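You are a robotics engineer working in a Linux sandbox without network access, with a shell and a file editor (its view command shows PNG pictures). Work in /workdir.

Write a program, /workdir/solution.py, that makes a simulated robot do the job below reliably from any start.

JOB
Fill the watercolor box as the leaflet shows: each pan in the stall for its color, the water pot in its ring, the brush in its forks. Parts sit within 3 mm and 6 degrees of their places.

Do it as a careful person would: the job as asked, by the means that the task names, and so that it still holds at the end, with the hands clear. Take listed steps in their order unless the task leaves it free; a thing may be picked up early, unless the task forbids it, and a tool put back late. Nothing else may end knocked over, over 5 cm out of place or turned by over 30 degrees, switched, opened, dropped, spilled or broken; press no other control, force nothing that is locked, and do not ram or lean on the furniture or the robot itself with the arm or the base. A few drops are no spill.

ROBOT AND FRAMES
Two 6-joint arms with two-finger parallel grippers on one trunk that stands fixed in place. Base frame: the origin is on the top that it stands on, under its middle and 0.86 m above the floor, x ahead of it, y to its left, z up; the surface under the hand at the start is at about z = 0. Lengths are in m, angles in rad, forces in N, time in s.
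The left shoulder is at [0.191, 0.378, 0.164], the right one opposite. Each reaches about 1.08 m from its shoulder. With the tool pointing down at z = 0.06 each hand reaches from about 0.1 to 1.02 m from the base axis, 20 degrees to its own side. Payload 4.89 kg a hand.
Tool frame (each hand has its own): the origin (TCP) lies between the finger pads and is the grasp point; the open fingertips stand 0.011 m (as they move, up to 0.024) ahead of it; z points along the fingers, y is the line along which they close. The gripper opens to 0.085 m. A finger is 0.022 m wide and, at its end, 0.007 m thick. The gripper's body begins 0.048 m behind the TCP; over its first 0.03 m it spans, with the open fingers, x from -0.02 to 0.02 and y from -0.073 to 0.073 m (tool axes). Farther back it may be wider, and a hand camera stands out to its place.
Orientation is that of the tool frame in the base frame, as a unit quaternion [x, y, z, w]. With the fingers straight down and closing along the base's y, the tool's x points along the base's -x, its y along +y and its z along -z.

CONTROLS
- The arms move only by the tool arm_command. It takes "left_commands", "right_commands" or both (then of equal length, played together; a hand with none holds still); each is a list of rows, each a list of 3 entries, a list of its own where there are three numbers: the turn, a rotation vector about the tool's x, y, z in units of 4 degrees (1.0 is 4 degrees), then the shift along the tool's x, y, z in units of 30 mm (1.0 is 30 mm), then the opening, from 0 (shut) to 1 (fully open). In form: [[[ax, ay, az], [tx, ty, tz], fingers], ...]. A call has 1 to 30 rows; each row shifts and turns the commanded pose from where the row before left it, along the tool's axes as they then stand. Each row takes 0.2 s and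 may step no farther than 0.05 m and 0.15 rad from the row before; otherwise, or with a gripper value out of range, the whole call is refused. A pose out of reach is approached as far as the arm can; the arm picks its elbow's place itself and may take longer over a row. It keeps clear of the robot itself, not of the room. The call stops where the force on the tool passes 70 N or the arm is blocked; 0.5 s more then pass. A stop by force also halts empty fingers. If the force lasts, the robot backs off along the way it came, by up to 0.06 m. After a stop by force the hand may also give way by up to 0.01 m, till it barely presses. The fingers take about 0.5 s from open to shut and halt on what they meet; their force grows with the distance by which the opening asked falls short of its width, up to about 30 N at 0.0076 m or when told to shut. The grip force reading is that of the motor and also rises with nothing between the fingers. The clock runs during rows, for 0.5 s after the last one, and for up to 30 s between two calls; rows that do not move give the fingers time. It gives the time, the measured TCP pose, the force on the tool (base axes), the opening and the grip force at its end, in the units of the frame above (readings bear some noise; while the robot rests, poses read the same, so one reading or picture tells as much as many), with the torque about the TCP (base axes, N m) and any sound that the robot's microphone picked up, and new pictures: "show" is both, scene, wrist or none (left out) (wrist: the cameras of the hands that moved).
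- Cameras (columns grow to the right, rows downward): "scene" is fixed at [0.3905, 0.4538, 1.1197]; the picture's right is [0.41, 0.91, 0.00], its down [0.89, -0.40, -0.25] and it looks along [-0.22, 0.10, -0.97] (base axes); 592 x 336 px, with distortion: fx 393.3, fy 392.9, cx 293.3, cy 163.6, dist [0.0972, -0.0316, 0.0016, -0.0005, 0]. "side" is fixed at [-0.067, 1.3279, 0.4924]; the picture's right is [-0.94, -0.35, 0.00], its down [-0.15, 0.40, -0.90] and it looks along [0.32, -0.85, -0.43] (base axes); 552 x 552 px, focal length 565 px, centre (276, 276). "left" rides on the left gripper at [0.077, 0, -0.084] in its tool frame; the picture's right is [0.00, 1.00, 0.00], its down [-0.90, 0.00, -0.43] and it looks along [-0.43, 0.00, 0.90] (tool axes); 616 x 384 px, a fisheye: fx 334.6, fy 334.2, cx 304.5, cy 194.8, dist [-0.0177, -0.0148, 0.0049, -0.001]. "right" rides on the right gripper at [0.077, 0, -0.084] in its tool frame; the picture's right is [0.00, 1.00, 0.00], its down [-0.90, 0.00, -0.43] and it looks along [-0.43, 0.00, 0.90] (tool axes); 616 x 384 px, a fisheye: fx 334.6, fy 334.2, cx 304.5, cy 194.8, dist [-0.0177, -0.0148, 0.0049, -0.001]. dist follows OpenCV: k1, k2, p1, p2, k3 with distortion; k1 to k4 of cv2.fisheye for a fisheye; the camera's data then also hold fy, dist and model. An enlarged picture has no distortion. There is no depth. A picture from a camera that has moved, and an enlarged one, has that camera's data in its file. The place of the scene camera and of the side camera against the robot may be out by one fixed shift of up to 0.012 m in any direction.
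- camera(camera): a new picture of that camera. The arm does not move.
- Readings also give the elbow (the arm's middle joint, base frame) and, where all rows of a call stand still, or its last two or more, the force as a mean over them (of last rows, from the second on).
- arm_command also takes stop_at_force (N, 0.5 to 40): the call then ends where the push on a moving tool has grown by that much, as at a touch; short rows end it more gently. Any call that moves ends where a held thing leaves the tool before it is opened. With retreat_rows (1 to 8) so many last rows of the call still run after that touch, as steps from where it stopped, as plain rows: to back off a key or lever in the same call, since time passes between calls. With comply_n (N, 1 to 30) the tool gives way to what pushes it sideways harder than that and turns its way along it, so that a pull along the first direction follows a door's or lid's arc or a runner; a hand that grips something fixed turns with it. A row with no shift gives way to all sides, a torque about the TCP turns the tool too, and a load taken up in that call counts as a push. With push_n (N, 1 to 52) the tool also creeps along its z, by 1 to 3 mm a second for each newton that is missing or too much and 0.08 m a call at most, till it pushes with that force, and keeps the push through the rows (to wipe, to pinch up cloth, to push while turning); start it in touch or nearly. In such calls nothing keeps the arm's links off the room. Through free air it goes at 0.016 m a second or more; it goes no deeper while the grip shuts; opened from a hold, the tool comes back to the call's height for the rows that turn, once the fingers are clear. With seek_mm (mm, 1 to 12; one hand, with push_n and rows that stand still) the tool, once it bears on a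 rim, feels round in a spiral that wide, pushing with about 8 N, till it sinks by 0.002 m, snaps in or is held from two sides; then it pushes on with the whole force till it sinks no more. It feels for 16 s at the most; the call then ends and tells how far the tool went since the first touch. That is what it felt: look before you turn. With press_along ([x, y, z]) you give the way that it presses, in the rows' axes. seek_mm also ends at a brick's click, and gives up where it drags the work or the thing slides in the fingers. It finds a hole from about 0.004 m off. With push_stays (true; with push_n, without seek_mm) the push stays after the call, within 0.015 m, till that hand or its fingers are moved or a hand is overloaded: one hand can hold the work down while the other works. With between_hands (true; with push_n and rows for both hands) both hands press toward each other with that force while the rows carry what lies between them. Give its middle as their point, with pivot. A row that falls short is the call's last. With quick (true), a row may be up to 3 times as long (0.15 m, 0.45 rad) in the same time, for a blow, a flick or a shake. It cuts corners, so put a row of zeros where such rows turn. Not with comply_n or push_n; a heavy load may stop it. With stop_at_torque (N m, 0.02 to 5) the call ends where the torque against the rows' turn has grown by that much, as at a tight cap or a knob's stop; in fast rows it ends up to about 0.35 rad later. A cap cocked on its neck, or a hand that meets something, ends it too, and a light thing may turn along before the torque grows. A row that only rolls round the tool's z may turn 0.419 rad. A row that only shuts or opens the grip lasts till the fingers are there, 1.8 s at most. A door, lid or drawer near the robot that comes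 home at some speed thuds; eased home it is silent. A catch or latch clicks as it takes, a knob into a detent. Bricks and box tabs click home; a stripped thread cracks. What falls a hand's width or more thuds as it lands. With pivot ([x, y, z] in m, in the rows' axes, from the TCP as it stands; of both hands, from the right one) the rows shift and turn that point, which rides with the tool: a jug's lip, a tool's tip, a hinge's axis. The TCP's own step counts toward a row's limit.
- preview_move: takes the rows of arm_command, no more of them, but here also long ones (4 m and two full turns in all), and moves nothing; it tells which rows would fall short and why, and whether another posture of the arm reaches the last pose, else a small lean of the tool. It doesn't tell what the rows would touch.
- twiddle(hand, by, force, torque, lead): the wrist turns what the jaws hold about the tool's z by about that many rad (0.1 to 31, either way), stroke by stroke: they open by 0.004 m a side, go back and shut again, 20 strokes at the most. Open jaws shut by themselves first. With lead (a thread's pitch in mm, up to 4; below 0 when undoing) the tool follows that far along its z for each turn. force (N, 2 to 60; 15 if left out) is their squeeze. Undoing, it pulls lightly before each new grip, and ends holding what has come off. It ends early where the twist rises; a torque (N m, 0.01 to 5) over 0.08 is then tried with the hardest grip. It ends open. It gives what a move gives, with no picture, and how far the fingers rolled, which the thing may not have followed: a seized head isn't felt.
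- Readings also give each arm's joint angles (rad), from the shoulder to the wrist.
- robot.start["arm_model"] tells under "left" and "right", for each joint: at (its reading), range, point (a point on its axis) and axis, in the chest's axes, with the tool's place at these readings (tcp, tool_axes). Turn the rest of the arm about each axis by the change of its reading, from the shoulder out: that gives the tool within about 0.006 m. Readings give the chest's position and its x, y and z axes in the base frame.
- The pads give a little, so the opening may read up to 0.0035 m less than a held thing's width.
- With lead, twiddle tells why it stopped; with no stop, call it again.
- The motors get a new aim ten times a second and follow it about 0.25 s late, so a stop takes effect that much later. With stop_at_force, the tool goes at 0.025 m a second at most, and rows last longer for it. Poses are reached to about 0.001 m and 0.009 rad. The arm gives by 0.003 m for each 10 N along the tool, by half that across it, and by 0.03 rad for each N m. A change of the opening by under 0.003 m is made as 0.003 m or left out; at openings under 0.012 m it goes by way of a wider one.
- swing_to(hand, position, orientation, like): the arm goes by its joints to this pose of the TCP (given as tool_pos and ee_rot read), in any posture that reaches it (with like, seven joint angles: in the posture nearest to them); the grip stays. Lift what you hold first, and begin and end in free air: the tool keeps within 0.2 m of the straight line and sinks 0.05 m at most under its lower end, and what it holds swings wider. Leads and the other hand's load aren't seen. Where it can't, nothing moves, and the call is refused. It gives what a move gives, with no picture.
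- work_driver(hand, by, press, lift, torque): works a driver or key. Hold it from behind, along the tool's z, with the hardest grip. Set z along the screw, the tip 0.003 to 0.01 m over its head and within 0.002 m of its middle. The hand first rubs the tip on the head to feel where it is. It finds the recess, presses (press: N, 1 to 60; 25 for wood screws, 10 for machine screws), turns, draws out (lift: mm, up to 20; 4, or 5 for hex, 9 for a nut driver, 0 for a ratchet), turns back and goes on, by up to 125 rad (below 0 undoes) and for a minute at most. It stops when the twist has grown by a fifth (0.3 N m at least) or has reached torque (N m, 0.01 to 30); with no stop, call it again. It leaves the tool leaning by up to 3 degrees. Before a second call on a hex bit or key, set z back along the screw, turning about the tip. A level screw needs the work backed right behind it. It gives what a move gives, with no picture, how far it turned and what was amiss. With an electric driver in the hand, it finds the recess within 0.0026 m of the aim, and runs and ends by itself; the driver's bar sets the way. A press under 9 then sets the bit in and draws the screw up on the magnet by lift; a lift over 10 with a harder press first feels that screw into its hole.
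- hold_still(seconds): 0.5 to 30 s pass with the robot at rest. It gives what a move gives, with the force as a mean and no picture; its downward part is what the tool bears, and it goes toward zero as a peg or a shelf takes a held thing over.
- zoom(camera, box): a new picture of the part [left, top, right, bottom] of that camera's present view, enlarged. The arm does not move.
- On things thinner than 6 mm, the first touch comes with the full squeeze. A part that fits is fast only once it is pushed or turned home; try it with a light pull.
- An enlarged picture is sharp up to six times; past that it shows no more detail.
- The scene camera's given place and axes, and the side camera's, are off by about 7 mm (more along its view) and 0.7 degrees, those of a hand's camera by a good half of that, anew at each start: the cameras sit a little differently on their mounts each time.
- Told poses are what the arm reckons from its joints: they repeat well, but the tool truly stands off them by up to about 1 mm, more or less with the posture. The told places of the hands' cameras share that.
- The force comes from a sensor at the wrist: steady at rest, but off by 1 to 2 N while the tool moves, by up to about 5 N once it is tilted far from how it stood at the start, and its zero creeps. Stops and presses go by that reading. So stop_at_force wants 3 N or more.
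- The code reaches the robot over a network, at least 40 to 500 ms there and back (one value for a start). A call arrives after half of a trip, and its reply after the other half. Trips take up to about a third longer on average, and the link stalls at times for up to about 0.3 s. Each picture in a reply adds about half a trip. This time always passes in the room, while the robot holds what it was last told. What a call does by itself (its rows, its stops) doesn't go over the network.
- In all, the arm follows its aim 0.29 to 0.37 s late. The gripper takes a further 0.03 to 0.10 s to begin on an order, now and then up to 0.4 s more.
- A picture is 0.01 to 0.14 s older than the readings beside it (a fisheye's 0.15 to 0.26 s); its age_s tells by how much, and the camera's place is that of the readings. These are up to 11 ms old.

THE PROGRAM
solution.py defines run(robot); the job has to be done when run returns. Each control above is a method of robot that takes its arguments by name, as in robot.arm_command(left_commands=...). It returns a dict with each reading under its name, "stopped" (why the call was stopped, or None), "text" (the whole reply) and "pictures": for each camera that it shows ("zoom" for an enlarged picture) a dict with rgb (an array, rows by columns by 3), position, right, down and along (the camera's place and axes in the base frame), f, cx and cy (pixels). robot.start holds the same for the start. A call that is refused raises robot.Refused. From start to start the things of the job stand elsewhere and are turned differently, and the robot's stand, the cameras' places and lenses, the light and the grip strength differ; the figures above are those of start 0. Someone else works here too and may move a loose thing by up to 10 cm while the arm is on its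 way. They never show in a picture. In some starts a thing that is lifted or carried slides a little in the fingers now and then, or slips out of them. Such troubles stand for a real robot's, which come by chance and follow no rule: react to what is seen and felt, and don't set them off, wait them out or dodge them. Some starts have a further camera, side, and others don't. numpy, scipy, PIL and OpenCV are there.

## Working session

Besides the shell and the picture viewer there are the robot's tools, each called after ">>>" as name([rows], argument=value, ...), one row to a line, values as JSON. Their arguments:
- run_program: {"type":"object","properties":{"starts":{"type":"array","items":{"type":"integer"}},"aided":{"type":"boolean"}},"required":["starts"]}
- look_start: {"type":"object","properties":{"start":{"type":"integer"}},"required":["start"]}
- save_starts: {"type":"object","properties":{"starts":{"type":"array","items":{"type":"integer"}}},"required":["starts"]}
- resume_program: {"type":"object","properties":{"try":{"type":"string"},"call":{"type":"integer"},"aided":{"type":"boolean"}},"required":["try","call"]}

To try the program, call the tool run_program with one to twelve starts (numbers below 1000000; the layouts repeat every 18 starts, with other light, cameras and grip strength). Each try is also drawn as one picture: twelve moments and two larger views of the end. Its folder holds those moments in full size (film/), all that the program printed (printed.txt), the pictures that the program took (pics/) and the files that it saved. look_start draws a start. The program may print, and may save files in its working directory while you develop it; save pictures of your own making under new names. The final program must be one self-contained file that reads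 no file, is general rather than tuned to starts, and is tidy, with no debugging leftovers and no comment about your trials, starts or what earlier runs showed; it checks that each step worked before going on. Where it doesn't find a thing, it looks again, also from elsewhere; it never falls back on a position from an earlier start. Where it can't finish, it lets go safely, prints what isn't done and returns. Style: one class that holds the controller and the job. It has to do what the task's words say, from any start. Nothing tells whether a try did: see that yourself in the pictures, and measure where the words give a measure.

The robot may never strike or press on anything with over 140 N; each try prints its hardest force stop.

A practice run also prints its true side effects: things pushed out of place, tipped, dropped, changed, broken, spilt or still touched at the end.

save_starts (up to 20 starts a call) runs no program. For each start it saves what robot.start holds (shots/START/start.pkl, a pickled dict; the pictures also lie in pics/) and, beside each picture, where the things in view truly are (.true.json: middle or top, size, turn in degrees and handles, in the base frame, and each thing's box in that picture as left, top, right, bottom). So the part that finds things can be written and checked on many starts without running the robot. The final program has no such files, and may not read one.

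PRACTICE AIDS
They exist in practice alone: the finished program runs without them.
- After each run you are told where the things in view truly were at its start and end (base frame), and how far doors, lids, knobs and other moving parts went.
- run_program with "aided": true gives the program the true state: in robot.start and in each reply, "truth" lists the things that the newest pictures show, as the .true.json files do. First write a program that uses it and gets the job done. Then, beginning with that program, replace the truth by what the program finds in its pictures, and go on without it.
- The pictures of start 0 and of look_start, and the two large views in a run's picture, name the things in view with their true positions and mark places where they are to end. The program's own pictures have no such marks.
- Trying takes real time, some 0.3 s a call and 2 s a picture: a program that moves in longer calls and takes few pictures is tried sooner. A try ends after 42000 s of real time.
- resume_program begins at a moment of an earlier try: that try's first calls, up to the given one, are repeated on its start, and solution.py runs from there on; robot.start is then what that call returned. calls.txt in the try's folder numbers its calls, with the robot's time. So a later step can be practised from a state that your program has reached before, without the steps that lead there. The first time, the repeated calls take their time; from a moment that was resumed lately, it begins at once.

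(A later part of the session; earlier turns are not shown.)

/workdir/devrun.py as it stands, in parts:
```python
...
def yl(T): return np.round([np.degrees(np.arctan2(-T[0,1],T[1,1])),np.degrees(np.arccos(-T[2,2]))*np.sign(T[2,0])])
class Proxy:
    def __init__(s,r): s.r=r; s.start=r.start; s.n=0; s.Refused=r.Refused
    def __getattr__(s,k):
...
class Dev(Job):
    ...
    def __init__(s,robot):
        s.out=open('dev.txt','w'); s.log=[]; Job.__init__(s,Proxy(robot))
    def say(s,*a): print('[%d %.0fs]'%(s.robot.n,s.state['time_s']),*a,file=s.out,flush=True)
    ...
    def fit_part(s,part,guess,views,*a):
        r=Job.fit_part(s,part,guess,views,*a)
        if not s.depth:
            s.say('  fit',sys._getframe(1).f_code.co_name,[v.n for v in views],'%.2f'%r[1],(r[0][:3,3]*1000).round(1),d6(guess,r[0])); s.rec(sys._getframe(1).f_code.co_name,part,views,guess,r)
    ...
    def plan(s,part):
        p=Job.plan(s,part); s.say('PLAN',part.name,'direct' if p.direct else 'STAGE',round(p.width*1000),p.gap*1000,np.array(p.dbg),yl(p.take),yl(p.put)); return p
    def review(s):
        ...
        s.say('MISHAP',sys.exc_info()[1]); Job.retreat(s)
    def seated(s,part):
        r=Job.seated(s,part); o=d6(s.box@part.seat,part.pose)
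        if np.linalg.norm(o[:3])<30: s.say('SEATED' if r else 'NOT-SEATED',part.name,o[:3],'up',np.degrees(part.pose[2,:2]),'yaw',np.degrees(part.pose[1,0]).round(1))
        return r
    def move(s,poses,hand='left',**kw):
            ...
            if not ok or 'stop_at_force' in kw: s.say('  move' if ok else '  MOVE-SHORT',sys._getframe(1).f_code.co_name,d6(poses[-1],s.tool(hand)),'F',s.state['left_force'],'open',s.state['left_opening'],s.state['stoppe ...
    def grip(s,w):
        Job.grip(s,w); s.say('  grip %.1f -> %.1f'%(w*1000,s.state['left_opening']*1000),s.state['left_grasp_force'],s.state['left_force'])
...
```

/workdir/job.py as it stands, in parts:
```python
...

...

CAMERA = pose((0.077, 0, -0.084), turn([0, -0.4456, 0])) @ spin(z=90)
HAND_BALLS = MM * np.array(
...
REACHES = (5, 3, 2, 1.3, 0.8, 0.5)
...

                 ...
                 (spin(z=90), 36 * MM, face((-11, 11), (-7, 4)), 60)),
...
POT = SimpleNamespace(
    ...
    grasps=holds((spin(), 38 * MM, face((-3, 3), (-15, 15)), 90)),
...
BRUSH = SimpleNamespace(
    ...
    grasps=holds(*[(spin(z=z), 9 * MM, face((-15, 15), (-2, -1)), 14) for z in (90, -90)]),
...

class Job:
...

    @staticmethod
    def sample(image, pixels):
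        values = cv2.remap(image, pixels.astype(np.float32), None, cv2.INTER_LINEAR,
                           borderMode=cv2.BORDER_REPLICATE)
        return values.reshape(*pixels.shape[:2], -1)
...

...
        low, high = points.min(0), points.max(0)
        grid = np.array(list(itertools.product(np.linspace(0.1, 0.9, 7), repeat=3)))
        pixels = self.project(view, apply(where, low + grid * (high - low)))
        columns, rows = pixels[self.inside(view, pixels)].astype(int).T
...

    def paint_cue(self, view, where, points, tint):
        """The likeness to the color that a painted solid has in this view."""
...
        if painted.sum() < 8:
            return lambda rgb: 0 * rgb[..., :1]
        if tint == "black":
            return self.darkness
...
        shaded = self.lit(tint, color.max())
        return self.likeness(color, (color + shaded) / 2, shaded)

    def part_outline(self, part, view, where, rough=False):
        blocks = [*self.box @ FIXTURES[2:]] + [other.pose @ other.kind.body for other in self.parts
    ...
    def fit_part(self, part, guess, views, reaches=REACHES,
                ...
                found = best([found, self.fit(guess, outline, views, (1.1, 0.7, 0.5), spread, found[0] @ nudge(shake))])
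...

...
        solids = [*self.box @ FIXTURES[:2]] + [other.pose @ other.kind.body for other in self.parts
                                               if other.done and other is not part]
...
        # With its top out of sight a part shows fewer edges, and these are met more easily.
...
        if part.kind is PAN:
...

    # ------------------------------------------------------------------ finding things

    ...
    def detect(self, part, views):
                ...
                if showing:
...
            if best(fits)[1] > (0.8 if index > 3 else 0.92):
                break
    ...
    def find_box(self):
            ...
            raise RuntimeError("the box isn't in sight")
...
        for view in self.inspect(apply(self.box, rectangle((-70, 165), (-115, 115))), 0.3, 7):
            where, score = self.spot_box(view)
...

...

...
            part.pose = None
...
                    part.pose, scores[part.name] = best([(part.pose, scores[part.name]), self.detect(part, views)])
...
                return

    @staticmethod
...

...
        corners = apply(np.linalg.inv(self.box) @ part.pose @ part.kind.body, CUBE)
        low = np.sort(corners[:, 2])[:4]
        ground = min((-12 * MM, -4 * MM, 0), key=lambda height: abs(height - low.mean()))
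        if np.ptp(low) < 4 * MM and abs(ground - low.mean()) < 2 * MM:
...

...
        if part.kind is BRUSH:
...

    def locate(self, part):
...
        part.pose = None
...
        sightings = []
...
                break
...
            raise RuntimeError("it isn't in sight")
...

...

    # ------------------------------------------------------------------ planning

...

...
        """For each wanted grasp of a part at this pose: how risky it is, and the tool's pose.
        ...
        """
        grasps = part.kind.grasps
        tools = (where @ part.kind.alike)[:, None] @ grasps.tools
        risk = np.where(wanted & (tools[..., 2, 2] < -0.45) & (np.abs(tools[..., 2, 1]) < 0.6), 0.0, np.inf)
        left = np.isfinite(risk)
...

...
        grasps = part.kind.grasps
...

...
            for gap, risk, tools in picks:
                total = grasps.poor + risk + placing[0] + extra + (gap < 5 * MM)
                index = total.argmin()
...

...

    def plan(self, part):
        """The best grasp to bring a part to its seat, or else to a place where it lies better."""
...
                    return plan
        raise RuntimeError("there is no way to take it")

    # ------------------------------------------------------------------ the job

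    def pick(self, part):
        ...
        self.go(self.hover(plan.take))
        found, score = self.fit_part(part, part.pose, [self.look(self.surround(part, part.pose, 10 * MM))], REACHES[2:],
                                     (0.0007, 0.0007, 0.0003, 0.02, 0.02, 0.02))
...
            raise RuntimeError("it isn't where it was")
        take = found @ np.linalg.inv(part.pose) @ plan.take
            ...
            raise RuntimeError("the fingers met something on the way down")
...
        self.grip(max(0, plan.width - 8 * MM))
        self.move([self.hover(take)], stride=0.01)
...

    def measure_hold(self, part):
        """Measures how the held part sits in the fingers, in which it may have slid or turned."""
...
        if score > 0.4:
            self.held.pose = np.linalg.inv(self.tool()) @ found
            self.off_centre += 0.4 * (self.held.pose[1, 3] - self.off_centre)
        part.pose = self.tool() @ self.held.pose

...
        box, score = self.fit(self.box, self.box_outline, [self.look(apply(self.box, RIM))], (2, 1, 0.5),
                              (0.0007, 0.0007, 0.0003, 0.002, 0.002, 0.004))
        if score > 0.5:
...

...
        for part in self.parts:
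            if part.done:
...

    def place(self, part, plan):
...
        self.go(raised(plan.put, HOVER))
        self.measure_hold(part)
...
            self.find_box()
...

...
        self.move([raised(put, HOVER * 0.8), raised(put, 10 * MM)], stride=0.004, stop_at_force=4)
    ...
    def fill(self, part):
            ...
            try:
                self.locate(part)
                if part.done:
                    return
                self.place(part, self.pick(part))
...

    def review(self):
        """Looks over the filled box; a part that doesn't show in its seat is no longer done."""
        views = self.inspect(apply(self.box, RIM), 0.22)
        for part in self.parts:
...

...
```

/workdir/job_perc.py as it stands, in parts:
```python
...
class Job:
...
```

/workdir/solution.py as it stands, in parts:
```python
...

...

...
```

```bash
cd /workdir && python - <<'E'
s=open('job.py').read()
def rep(a,b):
    global s
    assert s.count(a)==1,(s.count(a),a)
    s=s.replace(a,b)
def swap(name,new,nxt):
    global s
    i=s.index('    def %s(self'%name); j=s.index('    def %s(self'%nxt) if not nxt.startswith('#') else s.index('    '+nxt)
    s=s[:i]+new+'\n'+s[j:]
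swap('paint_cue','''    def colors_on(self, view, where, points):
        """The colors that a view shows on a solid, and the known color nearest to each."""
        low, high = points.min(0), points.max(0)
        grid = np.array(list(itertools.product(np.linspace(0.1, 0.9, 7), repeat=3)))
        pixels = self.project(view, apply(where, low + grid * (high - low)))
        columns, rows = pixels[self.inside(view, pixels)].astype(int).T
        return view.rgb[rows, columns], self.classify(view.rgb[rows, columns], ("wood", "oak"))

    def paint_cue(self, view, where, points, tint):
        """The likeness to the color that a painted solid has in this view."""
        colors, labels = self.colors_on(view, where, points)
        painted = self.among(labels, tint)
        if painted.sum() < 8:
            return lambda rgb: 0 * rgb[..., :1]
        if tint == "black":
            return self.darkness
        color = np.median(colors[painted], 0)
        shaded = self.lit(tint, color.max())
        return self.likeness(color, (color + shaded) / 2, shaded)
''','part_outline')
i=s.index("        # With its top out of sight"); j=s.index("    # ------------------------------------------------------------------ finding things")
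s=s[:i]+'''        return found[0], found[1] * self.credit(part, found[0], views)

    def credit(self, part, where, views):
        """How far a fit is to be believed, its edges apart."""
        solids = [*self.box @ FIXTURES[:2]] + [other.pose @ other.kind.body for other in self.parts
                                               if other.done and other is not part]
        credit = 0.5 if clearance((where @ part.kind.body)[None, None], solids, MM)[0] < -7 else 1
        # With its top out of sight a part shows fewer edges, and these are met more easily.
        if where[2, 2] < part.kind.overturned:
            credit *= 0.75
        if part.kind is PAN:
            labels = np.concatenate([self.colors_on(view, where, PAN.paint)[1] for view in views])
            paints = ~self.among(labels, *{"grey", "black"} - {part.tint})
            credit *= min(1, self.among(labels, part.tint).sum() / (0.45 * paints.sum() + 1))
        return credit

'''+s[j:]
rep("    drop=1.5 * MM)","    overturned=-0.5, drop=1.5 * MM)")
rep("    drop=1.0 * MM)","    overturned=0.5, drop=1.0 * MM)")
rep("    drop=3.5 * MM)","    overturned=-1, drop=3.5 * MM)")
rep('''                    fits.append(self.fit_part(part, poses[index], showing))
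''','''                    where, score = self.fit_part(part, poses[index], showing)
                    fits.append((where, score * (1 if len(showing) > 1 else 0.7)))
''')
swap('search','''    def surveys(self, *first):
        """Wide views of these spots, then of the board and what lies round it."""
        for spot in [*first, *apply(self.box, SURVEYED)]:
            yield self.inspect(spot + rectangle((-160, 160), (-140, 140)), 0.38)

    def take_stock(self):
        """Finds roughly where the loose parts lie."""
        loose = [part for part in self.parts if not part.done]
        scores = {part.name: 0.45 for part in loose}
        for part in loose:
            part.pose = None
        for count, views in enumerate(self.surveys(), 1):
            for part in loose:
                if scores[part.name] < (0.8 if count <= 2 else 0.5):
                    part.pose, scores[part.name] = best([(part.pose, scores[part.name]), self.detect(part, views)])
            if count >= 2 and all(part.pose is not None for part in loose):
                return
''','surround')
rep('''    def surround(self, part, margin):
        """Points that a picture has to hold to show the part with a margin."""
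        return (apply(part.pose @ part.kind.body, CUBE)[:, None]''','''    @staticmethod
    def surround(part, where, margin):
        """Points that a picture has to hold to show a part at this pose with a margin."""
        return (apply(where @ part.kind.body, CUBE)[:, None]''')
rep("self.surround(part, 10 * MM)","self.surround(part, part.pose, 10 * MM)")
swap('level','''    def level(self, part, sighting):
        """Refits a part that seems to lie flat on the table, the board or the box's floor."""
        corners = apply(np.linalg.inv(self.box) @ part.pose @ part.kind.body, CUBE)
        low = np.sort(corners[:, 2])[:4]
        ground = min((-12 * MM, -4 * MM, 0), key=lambda height: abs(height - low.mean()))
        if np.ptp(low) < 4 * MM and abs(ground - low.mean()) < 2 * MM:
            upward = unit(part.pose[2, :3] * (np.abs(part.pose[2, :3]) > 0.9))
            flat = part.pose @ pose(axes=turn(np.cross(upward, part.pose[2, :3])))
            spread = np.r_[0.002 - 0.0018 * np.abs(upward), 0.003 + 0.1 * np.abs(upward)]
            where, score = self.fit_part(part, raised(flat, ground - low.mean()), sighting.views, (1, 0.5), spread)
            if score > sighting.score - 0.12:
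                part.pose = where

    def measure(self, part, guess, views=None):
        """A part's pose as close views from two sides show it."""
        views = views or self.inspect(self.surround(part, guess, 20 * MM), 0.2, 2, guess[:3, 1] * (part.kind is BRUSH))
        where, score = best(self.fit_part(part, guess, views, reaches) for reaches in (REACHES, REACHES[3:]))
        if score < 0.8:
            where, score = best([(where, score), self.detect(part, views)])
        if part.kind is BRUSH:
            where = where @ spin(y=np.degrees(np.arctan2(where[2, 0], where[2, 2])))
        return SimpleNamespace(pose=where, score=score, views=views)

    def locate(self, part):
        """Measures a part, searching for it if it isn't where it was; notes if it is in place."""
        last_seen = [] if part.pose is None else [part.pose]
        part.pose = None
        guesses = (self.detect(part, views) for views in self.surveys(*[where[:3, 3] for where in last_seen]))
        sightings = []
        for guess in itertools.chain(last_seen, (where for where, score in guesses if score > 0.35)):
            sightings.append(self.measure(part, guess))
            if sightings[-1].score > 0.78 - 0.04 * len(sightings):
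                break
        sighting = max(sightings, key=lambda seen: seen.score, default=None)
        if sighting is None or sighting.score < 0.5:
            raise RuntimeError("it isn't in sight")
        part.pose, part.done = sighting.pose, self.seated(part, sighting.pose)
        self.level(part, sighting)

    def seated(self, part, where):
        """Whether a part at this pose is in its place, with no corner riding on anything."""
        error = np.linalg.inv(self.box @ part.seat) @ where
        rise = (apply(error @ part.kind.body, CUBE) - apply(part.kind.body, CUBE) @ np.diag(UP))[:, 2].max()
        return (np.linalg.norm(error[:2, 3]) < 2.6 * MM and rise < 2.7 * MM
                and apart(part.kind.alike, error)[1].min() < np.radians(10))
''','# ------------------------------------------------------------------ planning')
rep("CAMERA = pose(",'''# The spots from over which the parts are sought, in the box frame.
SURVEYED = MM * np.array([(50, 240, 0), (50, -240, 0), (50, 0, 0), (-40, 280, 0), (-40, -280, 0),
                          (150, 180, 0), (150, -180, 0), (100, 340, 0), (100, -340, 0)])

CAMERA = pose(''')
swap('plan','''    def plans(self, part, picks, drop, rest):
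        """Rated plans that take a part to its seat, or that first set it down in this way."""
        grasps = part.kind.grasps
        seat = raised(self.box @ part.seat, drop)
        to_seat = self.strain(part, seat, 1.7 * MM)

        def options(placing, extra, final):
            for gap, risk, tools in picks:
                total = grasps.poor + risk + placing[0] + extra + (gap < 5 * MM)
                index = total.argmin()
                yield SimpleNamespace(take=tools[index], put=placing[1][index], gap=gap,
                                      width=grasps.widths[index], final=final), -total[index]

        plans = list(options(to_seat, 0, True))
        if best(plans)[1] < -7 and np.isfinite(to_seat[0]).any():
            for goal in self.resting_places(part, rest):
                onward = (grasps.poor + to_seat[0] + self.strain(part, goal, 6 * MM, np.isfinite(to_seat[0]))[0]).min()
                if np.isfinite(onward):
                    plans += options(self.strain(part, goal, 1.7 * MM, np.isfinite(picks[-1][1])), 1 + 0.7 * onward, False)
        return plans

    def plan(self, part):
        """The best grasp to bring a part to its seat, or else to a place where it lies better."""
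        picks = [(gap, *self.strain(part, part.pose, gap)) for gap in (6 * MM, 2.5 * MM)]
        if np.isfinite(picks[-1][1]).any():
            for drop, rest in itertools.product((part.kind.drop, 8 * MM, 15 * MM), (spin(), spin(x=90))):
                plan, rating = best(self.plans(part, picks, drop, rest))
                if np.isfinite(rating):
                    return plan
        raise RuntimeError("there is no way to take it")
''','# ------------------------------------------------------------------ the job')
rep("def strain(self, part, where, grasps, gap, wanted):","def strain(self, part, where, gap, wanted=True):")
rep("        tools = (where @ part.kind.alike)[:, None] @ grasps.tools\n","        grasps = part.kind.grasps\n        tools = (where @ part.kind.alike)[:, None] @ grasps.tools\n")
rep('''        self.held = SimpleNamespace(part=part, width=plan.width,
                                    pose=pose((0, self.off_centre, 0)) @ np.linalg.inv(plan.grasp))
''','''        hold = np.linalg.inv(plan.grasp)
        hold[:3, 3] = (np.linalg.inv(self.tool()) @ part.pose)[:3, 3] * (1, 0, 1) + (0, self.off_centre, 0)
        self.held = SimpleNamespace(part=part, pose=hold, width=plan.width, origin=take)
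''')
rep("        if score < 0.4:\n            raise RuntimeError(\"it isn't where it was\")","        if score < 0.45:\n            raise RuntimeError(\"it isn't where it was\")")
swap('measure_hold','''    def measure_hold(self, part):
        """Measures how the held part sits in the fingers, in which it may have slid or turned."""
        views, jaws = [self.look(self.surround(part, part.pose, 15 * MM))], np.abs(self.held.pose[1, :3])
        firm, slid, turned = (
            self.fit_part(part, part.pose, views, reaches, np.r_[shift * (1 - jaws) + 0.0005 * jaws, 0.012 + twist * jaws])
            for reaches, shift, twist in ((REACHES[2:], 0.0012, 0.01), (REACHES, 0.003, 0.01), (REACHES, 0.004, 0.15)))
        found, score = best([firm, (slid[0], slid[1] - 0.03), (turned[0], turned[1] - 0.15)])
        if score > 0.4:
            self.held.pose = np.linalg.inv(self.tool()) @ found
            self.off_centre += 0.4 * (self.held.pose[1, 3] - self.off_centre)
        part.pose = self.tool() @ self.held.pose

    def track_box(self):
        """Follows small shifts of the box; tells whether it is still there."""
        box, score = self.fit(self.box, self.box_outline, [self.look(apply(self.box, RIM))], (2, 1, 0.5),
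                              (0.0007, 0.0007, 0.0003, 0.002, 0.002, 0.004))
        if score > 0.5:
            self.shift_box(levelled(box, self.box[2, 3]))
        return score > 0.3

    def shift_box(self, box):
        for part in self.parts:
            if part.done:
                part.pose = box @ np.linalg.inv(self.box) @ part.pose
        self.box = box

    def place(self, part, plan):
        """Sets the held part down as planned and lets go."""
        goal = np.linalg.inv(self.box) @ plan.put @ np.linalg.inv(plan.grasp)
        self.go(raised(plan.put, HOVER))
        self.measure_hold(part)
        if plan.final and not self.track_box():
            self.go(self.hover(self.held.origin))
            self.set_down(self.held.origin)
            self.find_box()
            raise RuntimeError("the box isn't where it was")
        self.set_down(self.box @ goal @ np.linalg.inv(self.held.pose))

    def set_down(self, put):
        """Lowers the load gently, to this pose of the tool or to a touch, and lets go."""
        self.move([raised(put, HOVER * 0.8), raised(put, 10 * MM)], stride=0.004, stop_at_force=4)
        self.move([put], stride=0.002, stop_at_force=4)
        self.let_go()
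''','let_go')
rep('''        self.box = levelled(sightings[0][1], FLOOR_HEIGHT)
''','''        self.shift_box(levelled(sightings[0][1], FLOOR_HEIGHT))
''')
rep('''                self.locate(part)
                part.done = self.seated(part)
''','''                self.locate(part)
''')
swap('review','''    def review(self):
        """Looks over the filled box; a part that doesn't show in its seat is no longer done."""
        views = self.inspect(apply(self.box, RIM), 0.22)
        for part in self.parts:
            if part.done:
                where, score = self.fit_part(part, part.pose, views, REACHES[2:], (0.002,) * 3 + (0.05,) * 3)
                part.done = score > 0.6 and self.seated(part, where)
''','work')
rep("self.search(self.parts)","self.take_stock()")
rep("ATTEMPTS = 8","ATTEMPTS = 6")
open('job.py','w').write(s)
E
grep -h "  box \[" runs/015_*/dev.txt | awk '{print $5}' | sort | uniq -c | head -12 | tr '\n' ';'; sed -n '/def calibrate/,/def guesses/p' job.py
```

```text
      2 0.07;      1 0.17;      1 0.28;      1 0.30;      1 0.56;      2 0.57;      2 0.60;      1 0.61;      3 0.62;      1 0.64;      2 0.65;      3 0.66;    def calibrate(self, sightings):
        """Sets the box's pose and the camera's place on the hand so that the sightings agree."""
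        corners, guess = np.r_[RIM, LID[[0, 3]]], self.box
        seen = [self.project(view, apply(where, corners)) for view, where in sightings]

        def misses(step):
            self.box, self.camera_fix = guess @ nudge(step), nudge(step[6:])
            angles = [(self.project(view, apply(self.box, corners)) - pixels) / view.focal
                      for (view, _), pixels in zip(sightings, seen)]
            return np.r_[np.ravel(angles) / 0.002, step / np.repeat([0.02, 0.001, 0.05, 0.004, 0.008], [3, 2, 1, 3, 3])]

        misses(least_squares(misses, np.zeros(12), loss="soft_l1", x_scale=MM).x)

    def guesses(self, part, view):
```

```bash
cd /workdir && awk '/PLAN/{p=$0} /  box \[/{if($5<0.6) print $5, p}' runs/015_*/dev.txt | cut -c1-60; python - <<'E'
s=open('job.py').read()
def rep(a,b):
    global s
    assert s.count(a)==1,(s.count(a),a)
    s=s.replace(a,b)
rep("        corners, guess = np.r_[RIM, LID[[0, 3]]], self.box\n","        corners = np.r_[RIM, LID[[0, 3]]]\n")
rep("            self.box, self.camera_fix = guess @ nudge(step), nudge(step[6:])\n","            self.camera_fix = nudge(step[6:])\n")
rep("apply(self.box, corners)) - pixels)","apply(self.box @ nudge(step), corners)) - pixels)")
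rep('''        misses(least_squares(misses, np.zeros(12), loss="soft_l1", x_scale=MM).x)
''','''        solution = least_squares(misses, np.zeros(12), loss="soft_l1", x_scale=MM).x
        self.camera_fix = nudge(solution[6:])
        self.shift_box(self.box @ nudge(solution))
''')
open('job.py','w').write(s)

s=open('devrun.py').read()
rep("""'direct' if p.direct else 'STAGE',round(p.width*1000),p.gap*1000,np.array(p.dbg),yl(p.take),yl(p.put))""","""'direct' if p.final else 'STAGE',round(p.width*1000),p.gap*1000,yl(p.take),yl(p.put),(p.take[:3,3]*1000).round(),(p.put[:3,3]*1000).round())""")
rep("""    def seated(s,part):
        r=Job.seated(s,part); o=d6(s.box@part.seat,part.pose)
        if np.linalg.norm(o[:3])<30: s.say('SEATED' if r else 'NOT-SEATED',part.name,o[:3],'up',np.degrees(part.pose[2,:2]),'yaw',np.degrees(part.pose[1,0]).round(1))
""","""    def seated(s,part,T):
        r=Job.seated(s,part,T); o=d6(s.box@part.seat,T)
        if np.linalg.norm(o[:3])<30: s.say(('SEATED' if r else 'NOT-SEATED')+('-r' if sys._getframe(1).f_code.co_name=='review' else ''),part.name,o[:3],'up',np.degrees(T[2,:2]),'yaw',np.degrees(T[1,0]).round(1))
""")
rep("""    def grip(s,w):""","""    def measure(s,part,guess):
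        s.depth+=1; r=Job.measure(s,part,guess); s.depth-=1
        s.say('  MEASURE',part.name,[v.n for v in r.views],'%.2f'%r.score,(r.pose[:3,3]*1000).round(1),'up %.2f'%r.pose[2,2]); s.rec('measure',part,r.views,guess,(r.pose,r.score)); return r
    def measure_hold(s,part):
        g=part.pose; s.depth+=1; s.last=[]; Job.measure_hold(s,part); s.depth-=1; T=s.tool()[:3,:3].T; o=d6(g,part.pose)
        s.say('  HOLD',np.round([r[1] for r in s.last],2),np.r_[T@o[:3],T@o[3:]].round(1)); s.rec('measure_hold',part,s.lastv,g,(part.pose,max(r[1] for r in s.last)))
    def command(s,steps,hand='left',**o):
        if FAULT and s.held and not o and len(steps)>7 and sys._getframe(3).f_code.co_name=='go' and s.drops.get(s.held.part.name,0)<(3 if s.held.part.kind is POT else 1) and s.rng.random()<(1 if s.held.part.kind is not PAN else FAULT):
            s.drops[s.held.part.name]=s.drops.get(s.held.part.name,0)+1
            k=int(len(steps)*s.rng.uniform(.4,.9)); w=s.width/FULLY_OPEN
            rows=[[(Rotation.from_matrix(t[:3,:3]).as_rotvec()/np.radians(4)).tolist(),(t[:3,3]/.03).tolist(),w+.25*(i>=k)] for i,t in enumerate(steps[:k+3])]
            s.state=s.robot.arm_command(left_commands=rows+[[[0,0,0],[0,0,0],w+.25]]*2+[[[0,0,0],[0,0,0],w]]*3); s.say('INJECT',s.held.part.name,(s.tool()[:3,3]*1000).round()); steps=[np.eye(4)]
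        Job.command(s,steps,hand,**o)
    def grip(s,w):""")
rep("        r=Job.fit_part(s,part,guess,views,*a)\n","        r=Job.fit_part(s,part,guess,views,*a); s.last.append(r); s.lastv=views\n")
rep("s.log=[];","s.log=[]; s.last=[]; s.drops={}; s.rng=np.random.default_rng(int(robot.start['pictures']['left']['rgb'].sum()));")
rep("class Proxy:","FAULT=0\nclass Proxy:")
open('devrun.py','w').write(s)
s=open('job.py').read()
rep("def measure(self, part, guess, views=None):","def measure(self, part, guess):")
rep("views = views or self.inspect(","views = self.inspect(")
open('job.py','w').write(s)
s=open('p1.py').read()
s=s.replace("p.pose=r[0][4]; J.level(p,[])","p.pose=r[0][4]; J.level(p,SimpleNamespace(views=[],score=1))").replace("tot=sum(pl.dbg)","tot=0").replace("pl.direct","pl.final").replace("np.array(pl.dbg),","").replace("p.pose=pl.goal;","p.pose=pl.put@np.linalg.inv(pl.take)@p.pose;")
open('p1.py','w').write(s)
E
cat > mk.sh <<'E'
#!/bin/sh
# dev build: job.py + logging subclass in one file; arg = share of pans to drop on purpose
( cat job.py; echo; echo; grep -v -e '^import job' -e '^from job import' -e '^sys.path.insert' devrun.py | sed "s/^FAULT=0/FAULT=${1:-0}/" ) > solution.py
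python -c "import ast;ast.parse(open('solution.py').read())" && wc -l solution.py
E
export OMP_NUM_THREADS=1 OPENBLAS_NUM_THREADS=1; python p1.py q 0 3 2>&1 | tail; python -m pyflakes job.py 2>&1 | head; python - <<'E'
from rp import *
for name,n in (('015_start115',131),('015_start115',274),('015_start110',303),('015_start100',281),('015_start102',260),('015_start105',336)):
    R=Run(name); J,p,vs,e=R.get(n,'<genexpr>'); J.inspect=lambda *a:vs; p.pose=e['guess']; p.done=False
    J.locate(p); print(name,n,p.name,p.done,d6(J.box@p.seat,p.pose))
E
./mk.sh 0.7
```

```text
0.07 [251 590s] PLAN blue pan STAGE 24 6.0 [0.   0.34 0.33 1
0.17 [99 230s] PLAN pink pan STAGE 36 6.0 [ 0.47 15.67  2.04
0.57 [114 240s] PLAN yellow pan direct 36 6.0 [0.24 1.16 0.3
0.56 [64 152s] PLAN orange pan direct 24 6.0 [0.06 0.26 0.26
0.28 [307 630s] PLAN blue pan STAGE 24 6.0 [0.19 3.88 0.49 1
0.07 [30 97s] PLAN purple pan STAGE 36 6.0 [0.36 0.75 0.82 1
0.30 [285 615s] PLAN blue pan STAGE 36 6.0 [0.06 0.17 0.23 3
0.57 [130 288s] PLAN yellow pan direct 36 6.0 [0.2  0.22 0.3
0 water  [267. 728.  25.] STAGE 0.038 0.006 [106. -40.] [90. 50.] 0.0 13.9s
0 moves 13 25s
3 purple [414. 715.   7.] STAGE 0.036000000000000004 0.006 [-179.   46.] [-90.  35.] 0.13 2.5s
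3 moves 13 19s
python3.13: No module named pyflakes
015_start115 131 yellow pan False [  0.4  -1.1   2.6   1.1  18.5 178.7]
015_start115 274 water pot False [  0.4  -0.    2.4  -4.8   4.4 -19.9]
015_start110 303 green pan True [ -0.5   0.5   0.   -6.6  -1.5 179.7]
015_start100 281 brush True [-0.1 -0.5 -0.5  1.2 -0.  -0.2]
015_start102 260 water pot True [ -0.7   0.    0.6  -0.   -0.1 -92.8]
015_start105 336 water pot False [  -0.5    2.2    3.7  -10.2    6.5 -162.7]
1197 solution.py
```

```bash
cd /workdir && grep -n "^FAULT" solution.py && python -c "import solution"
```

```text
1126:FAULT=0.7
```

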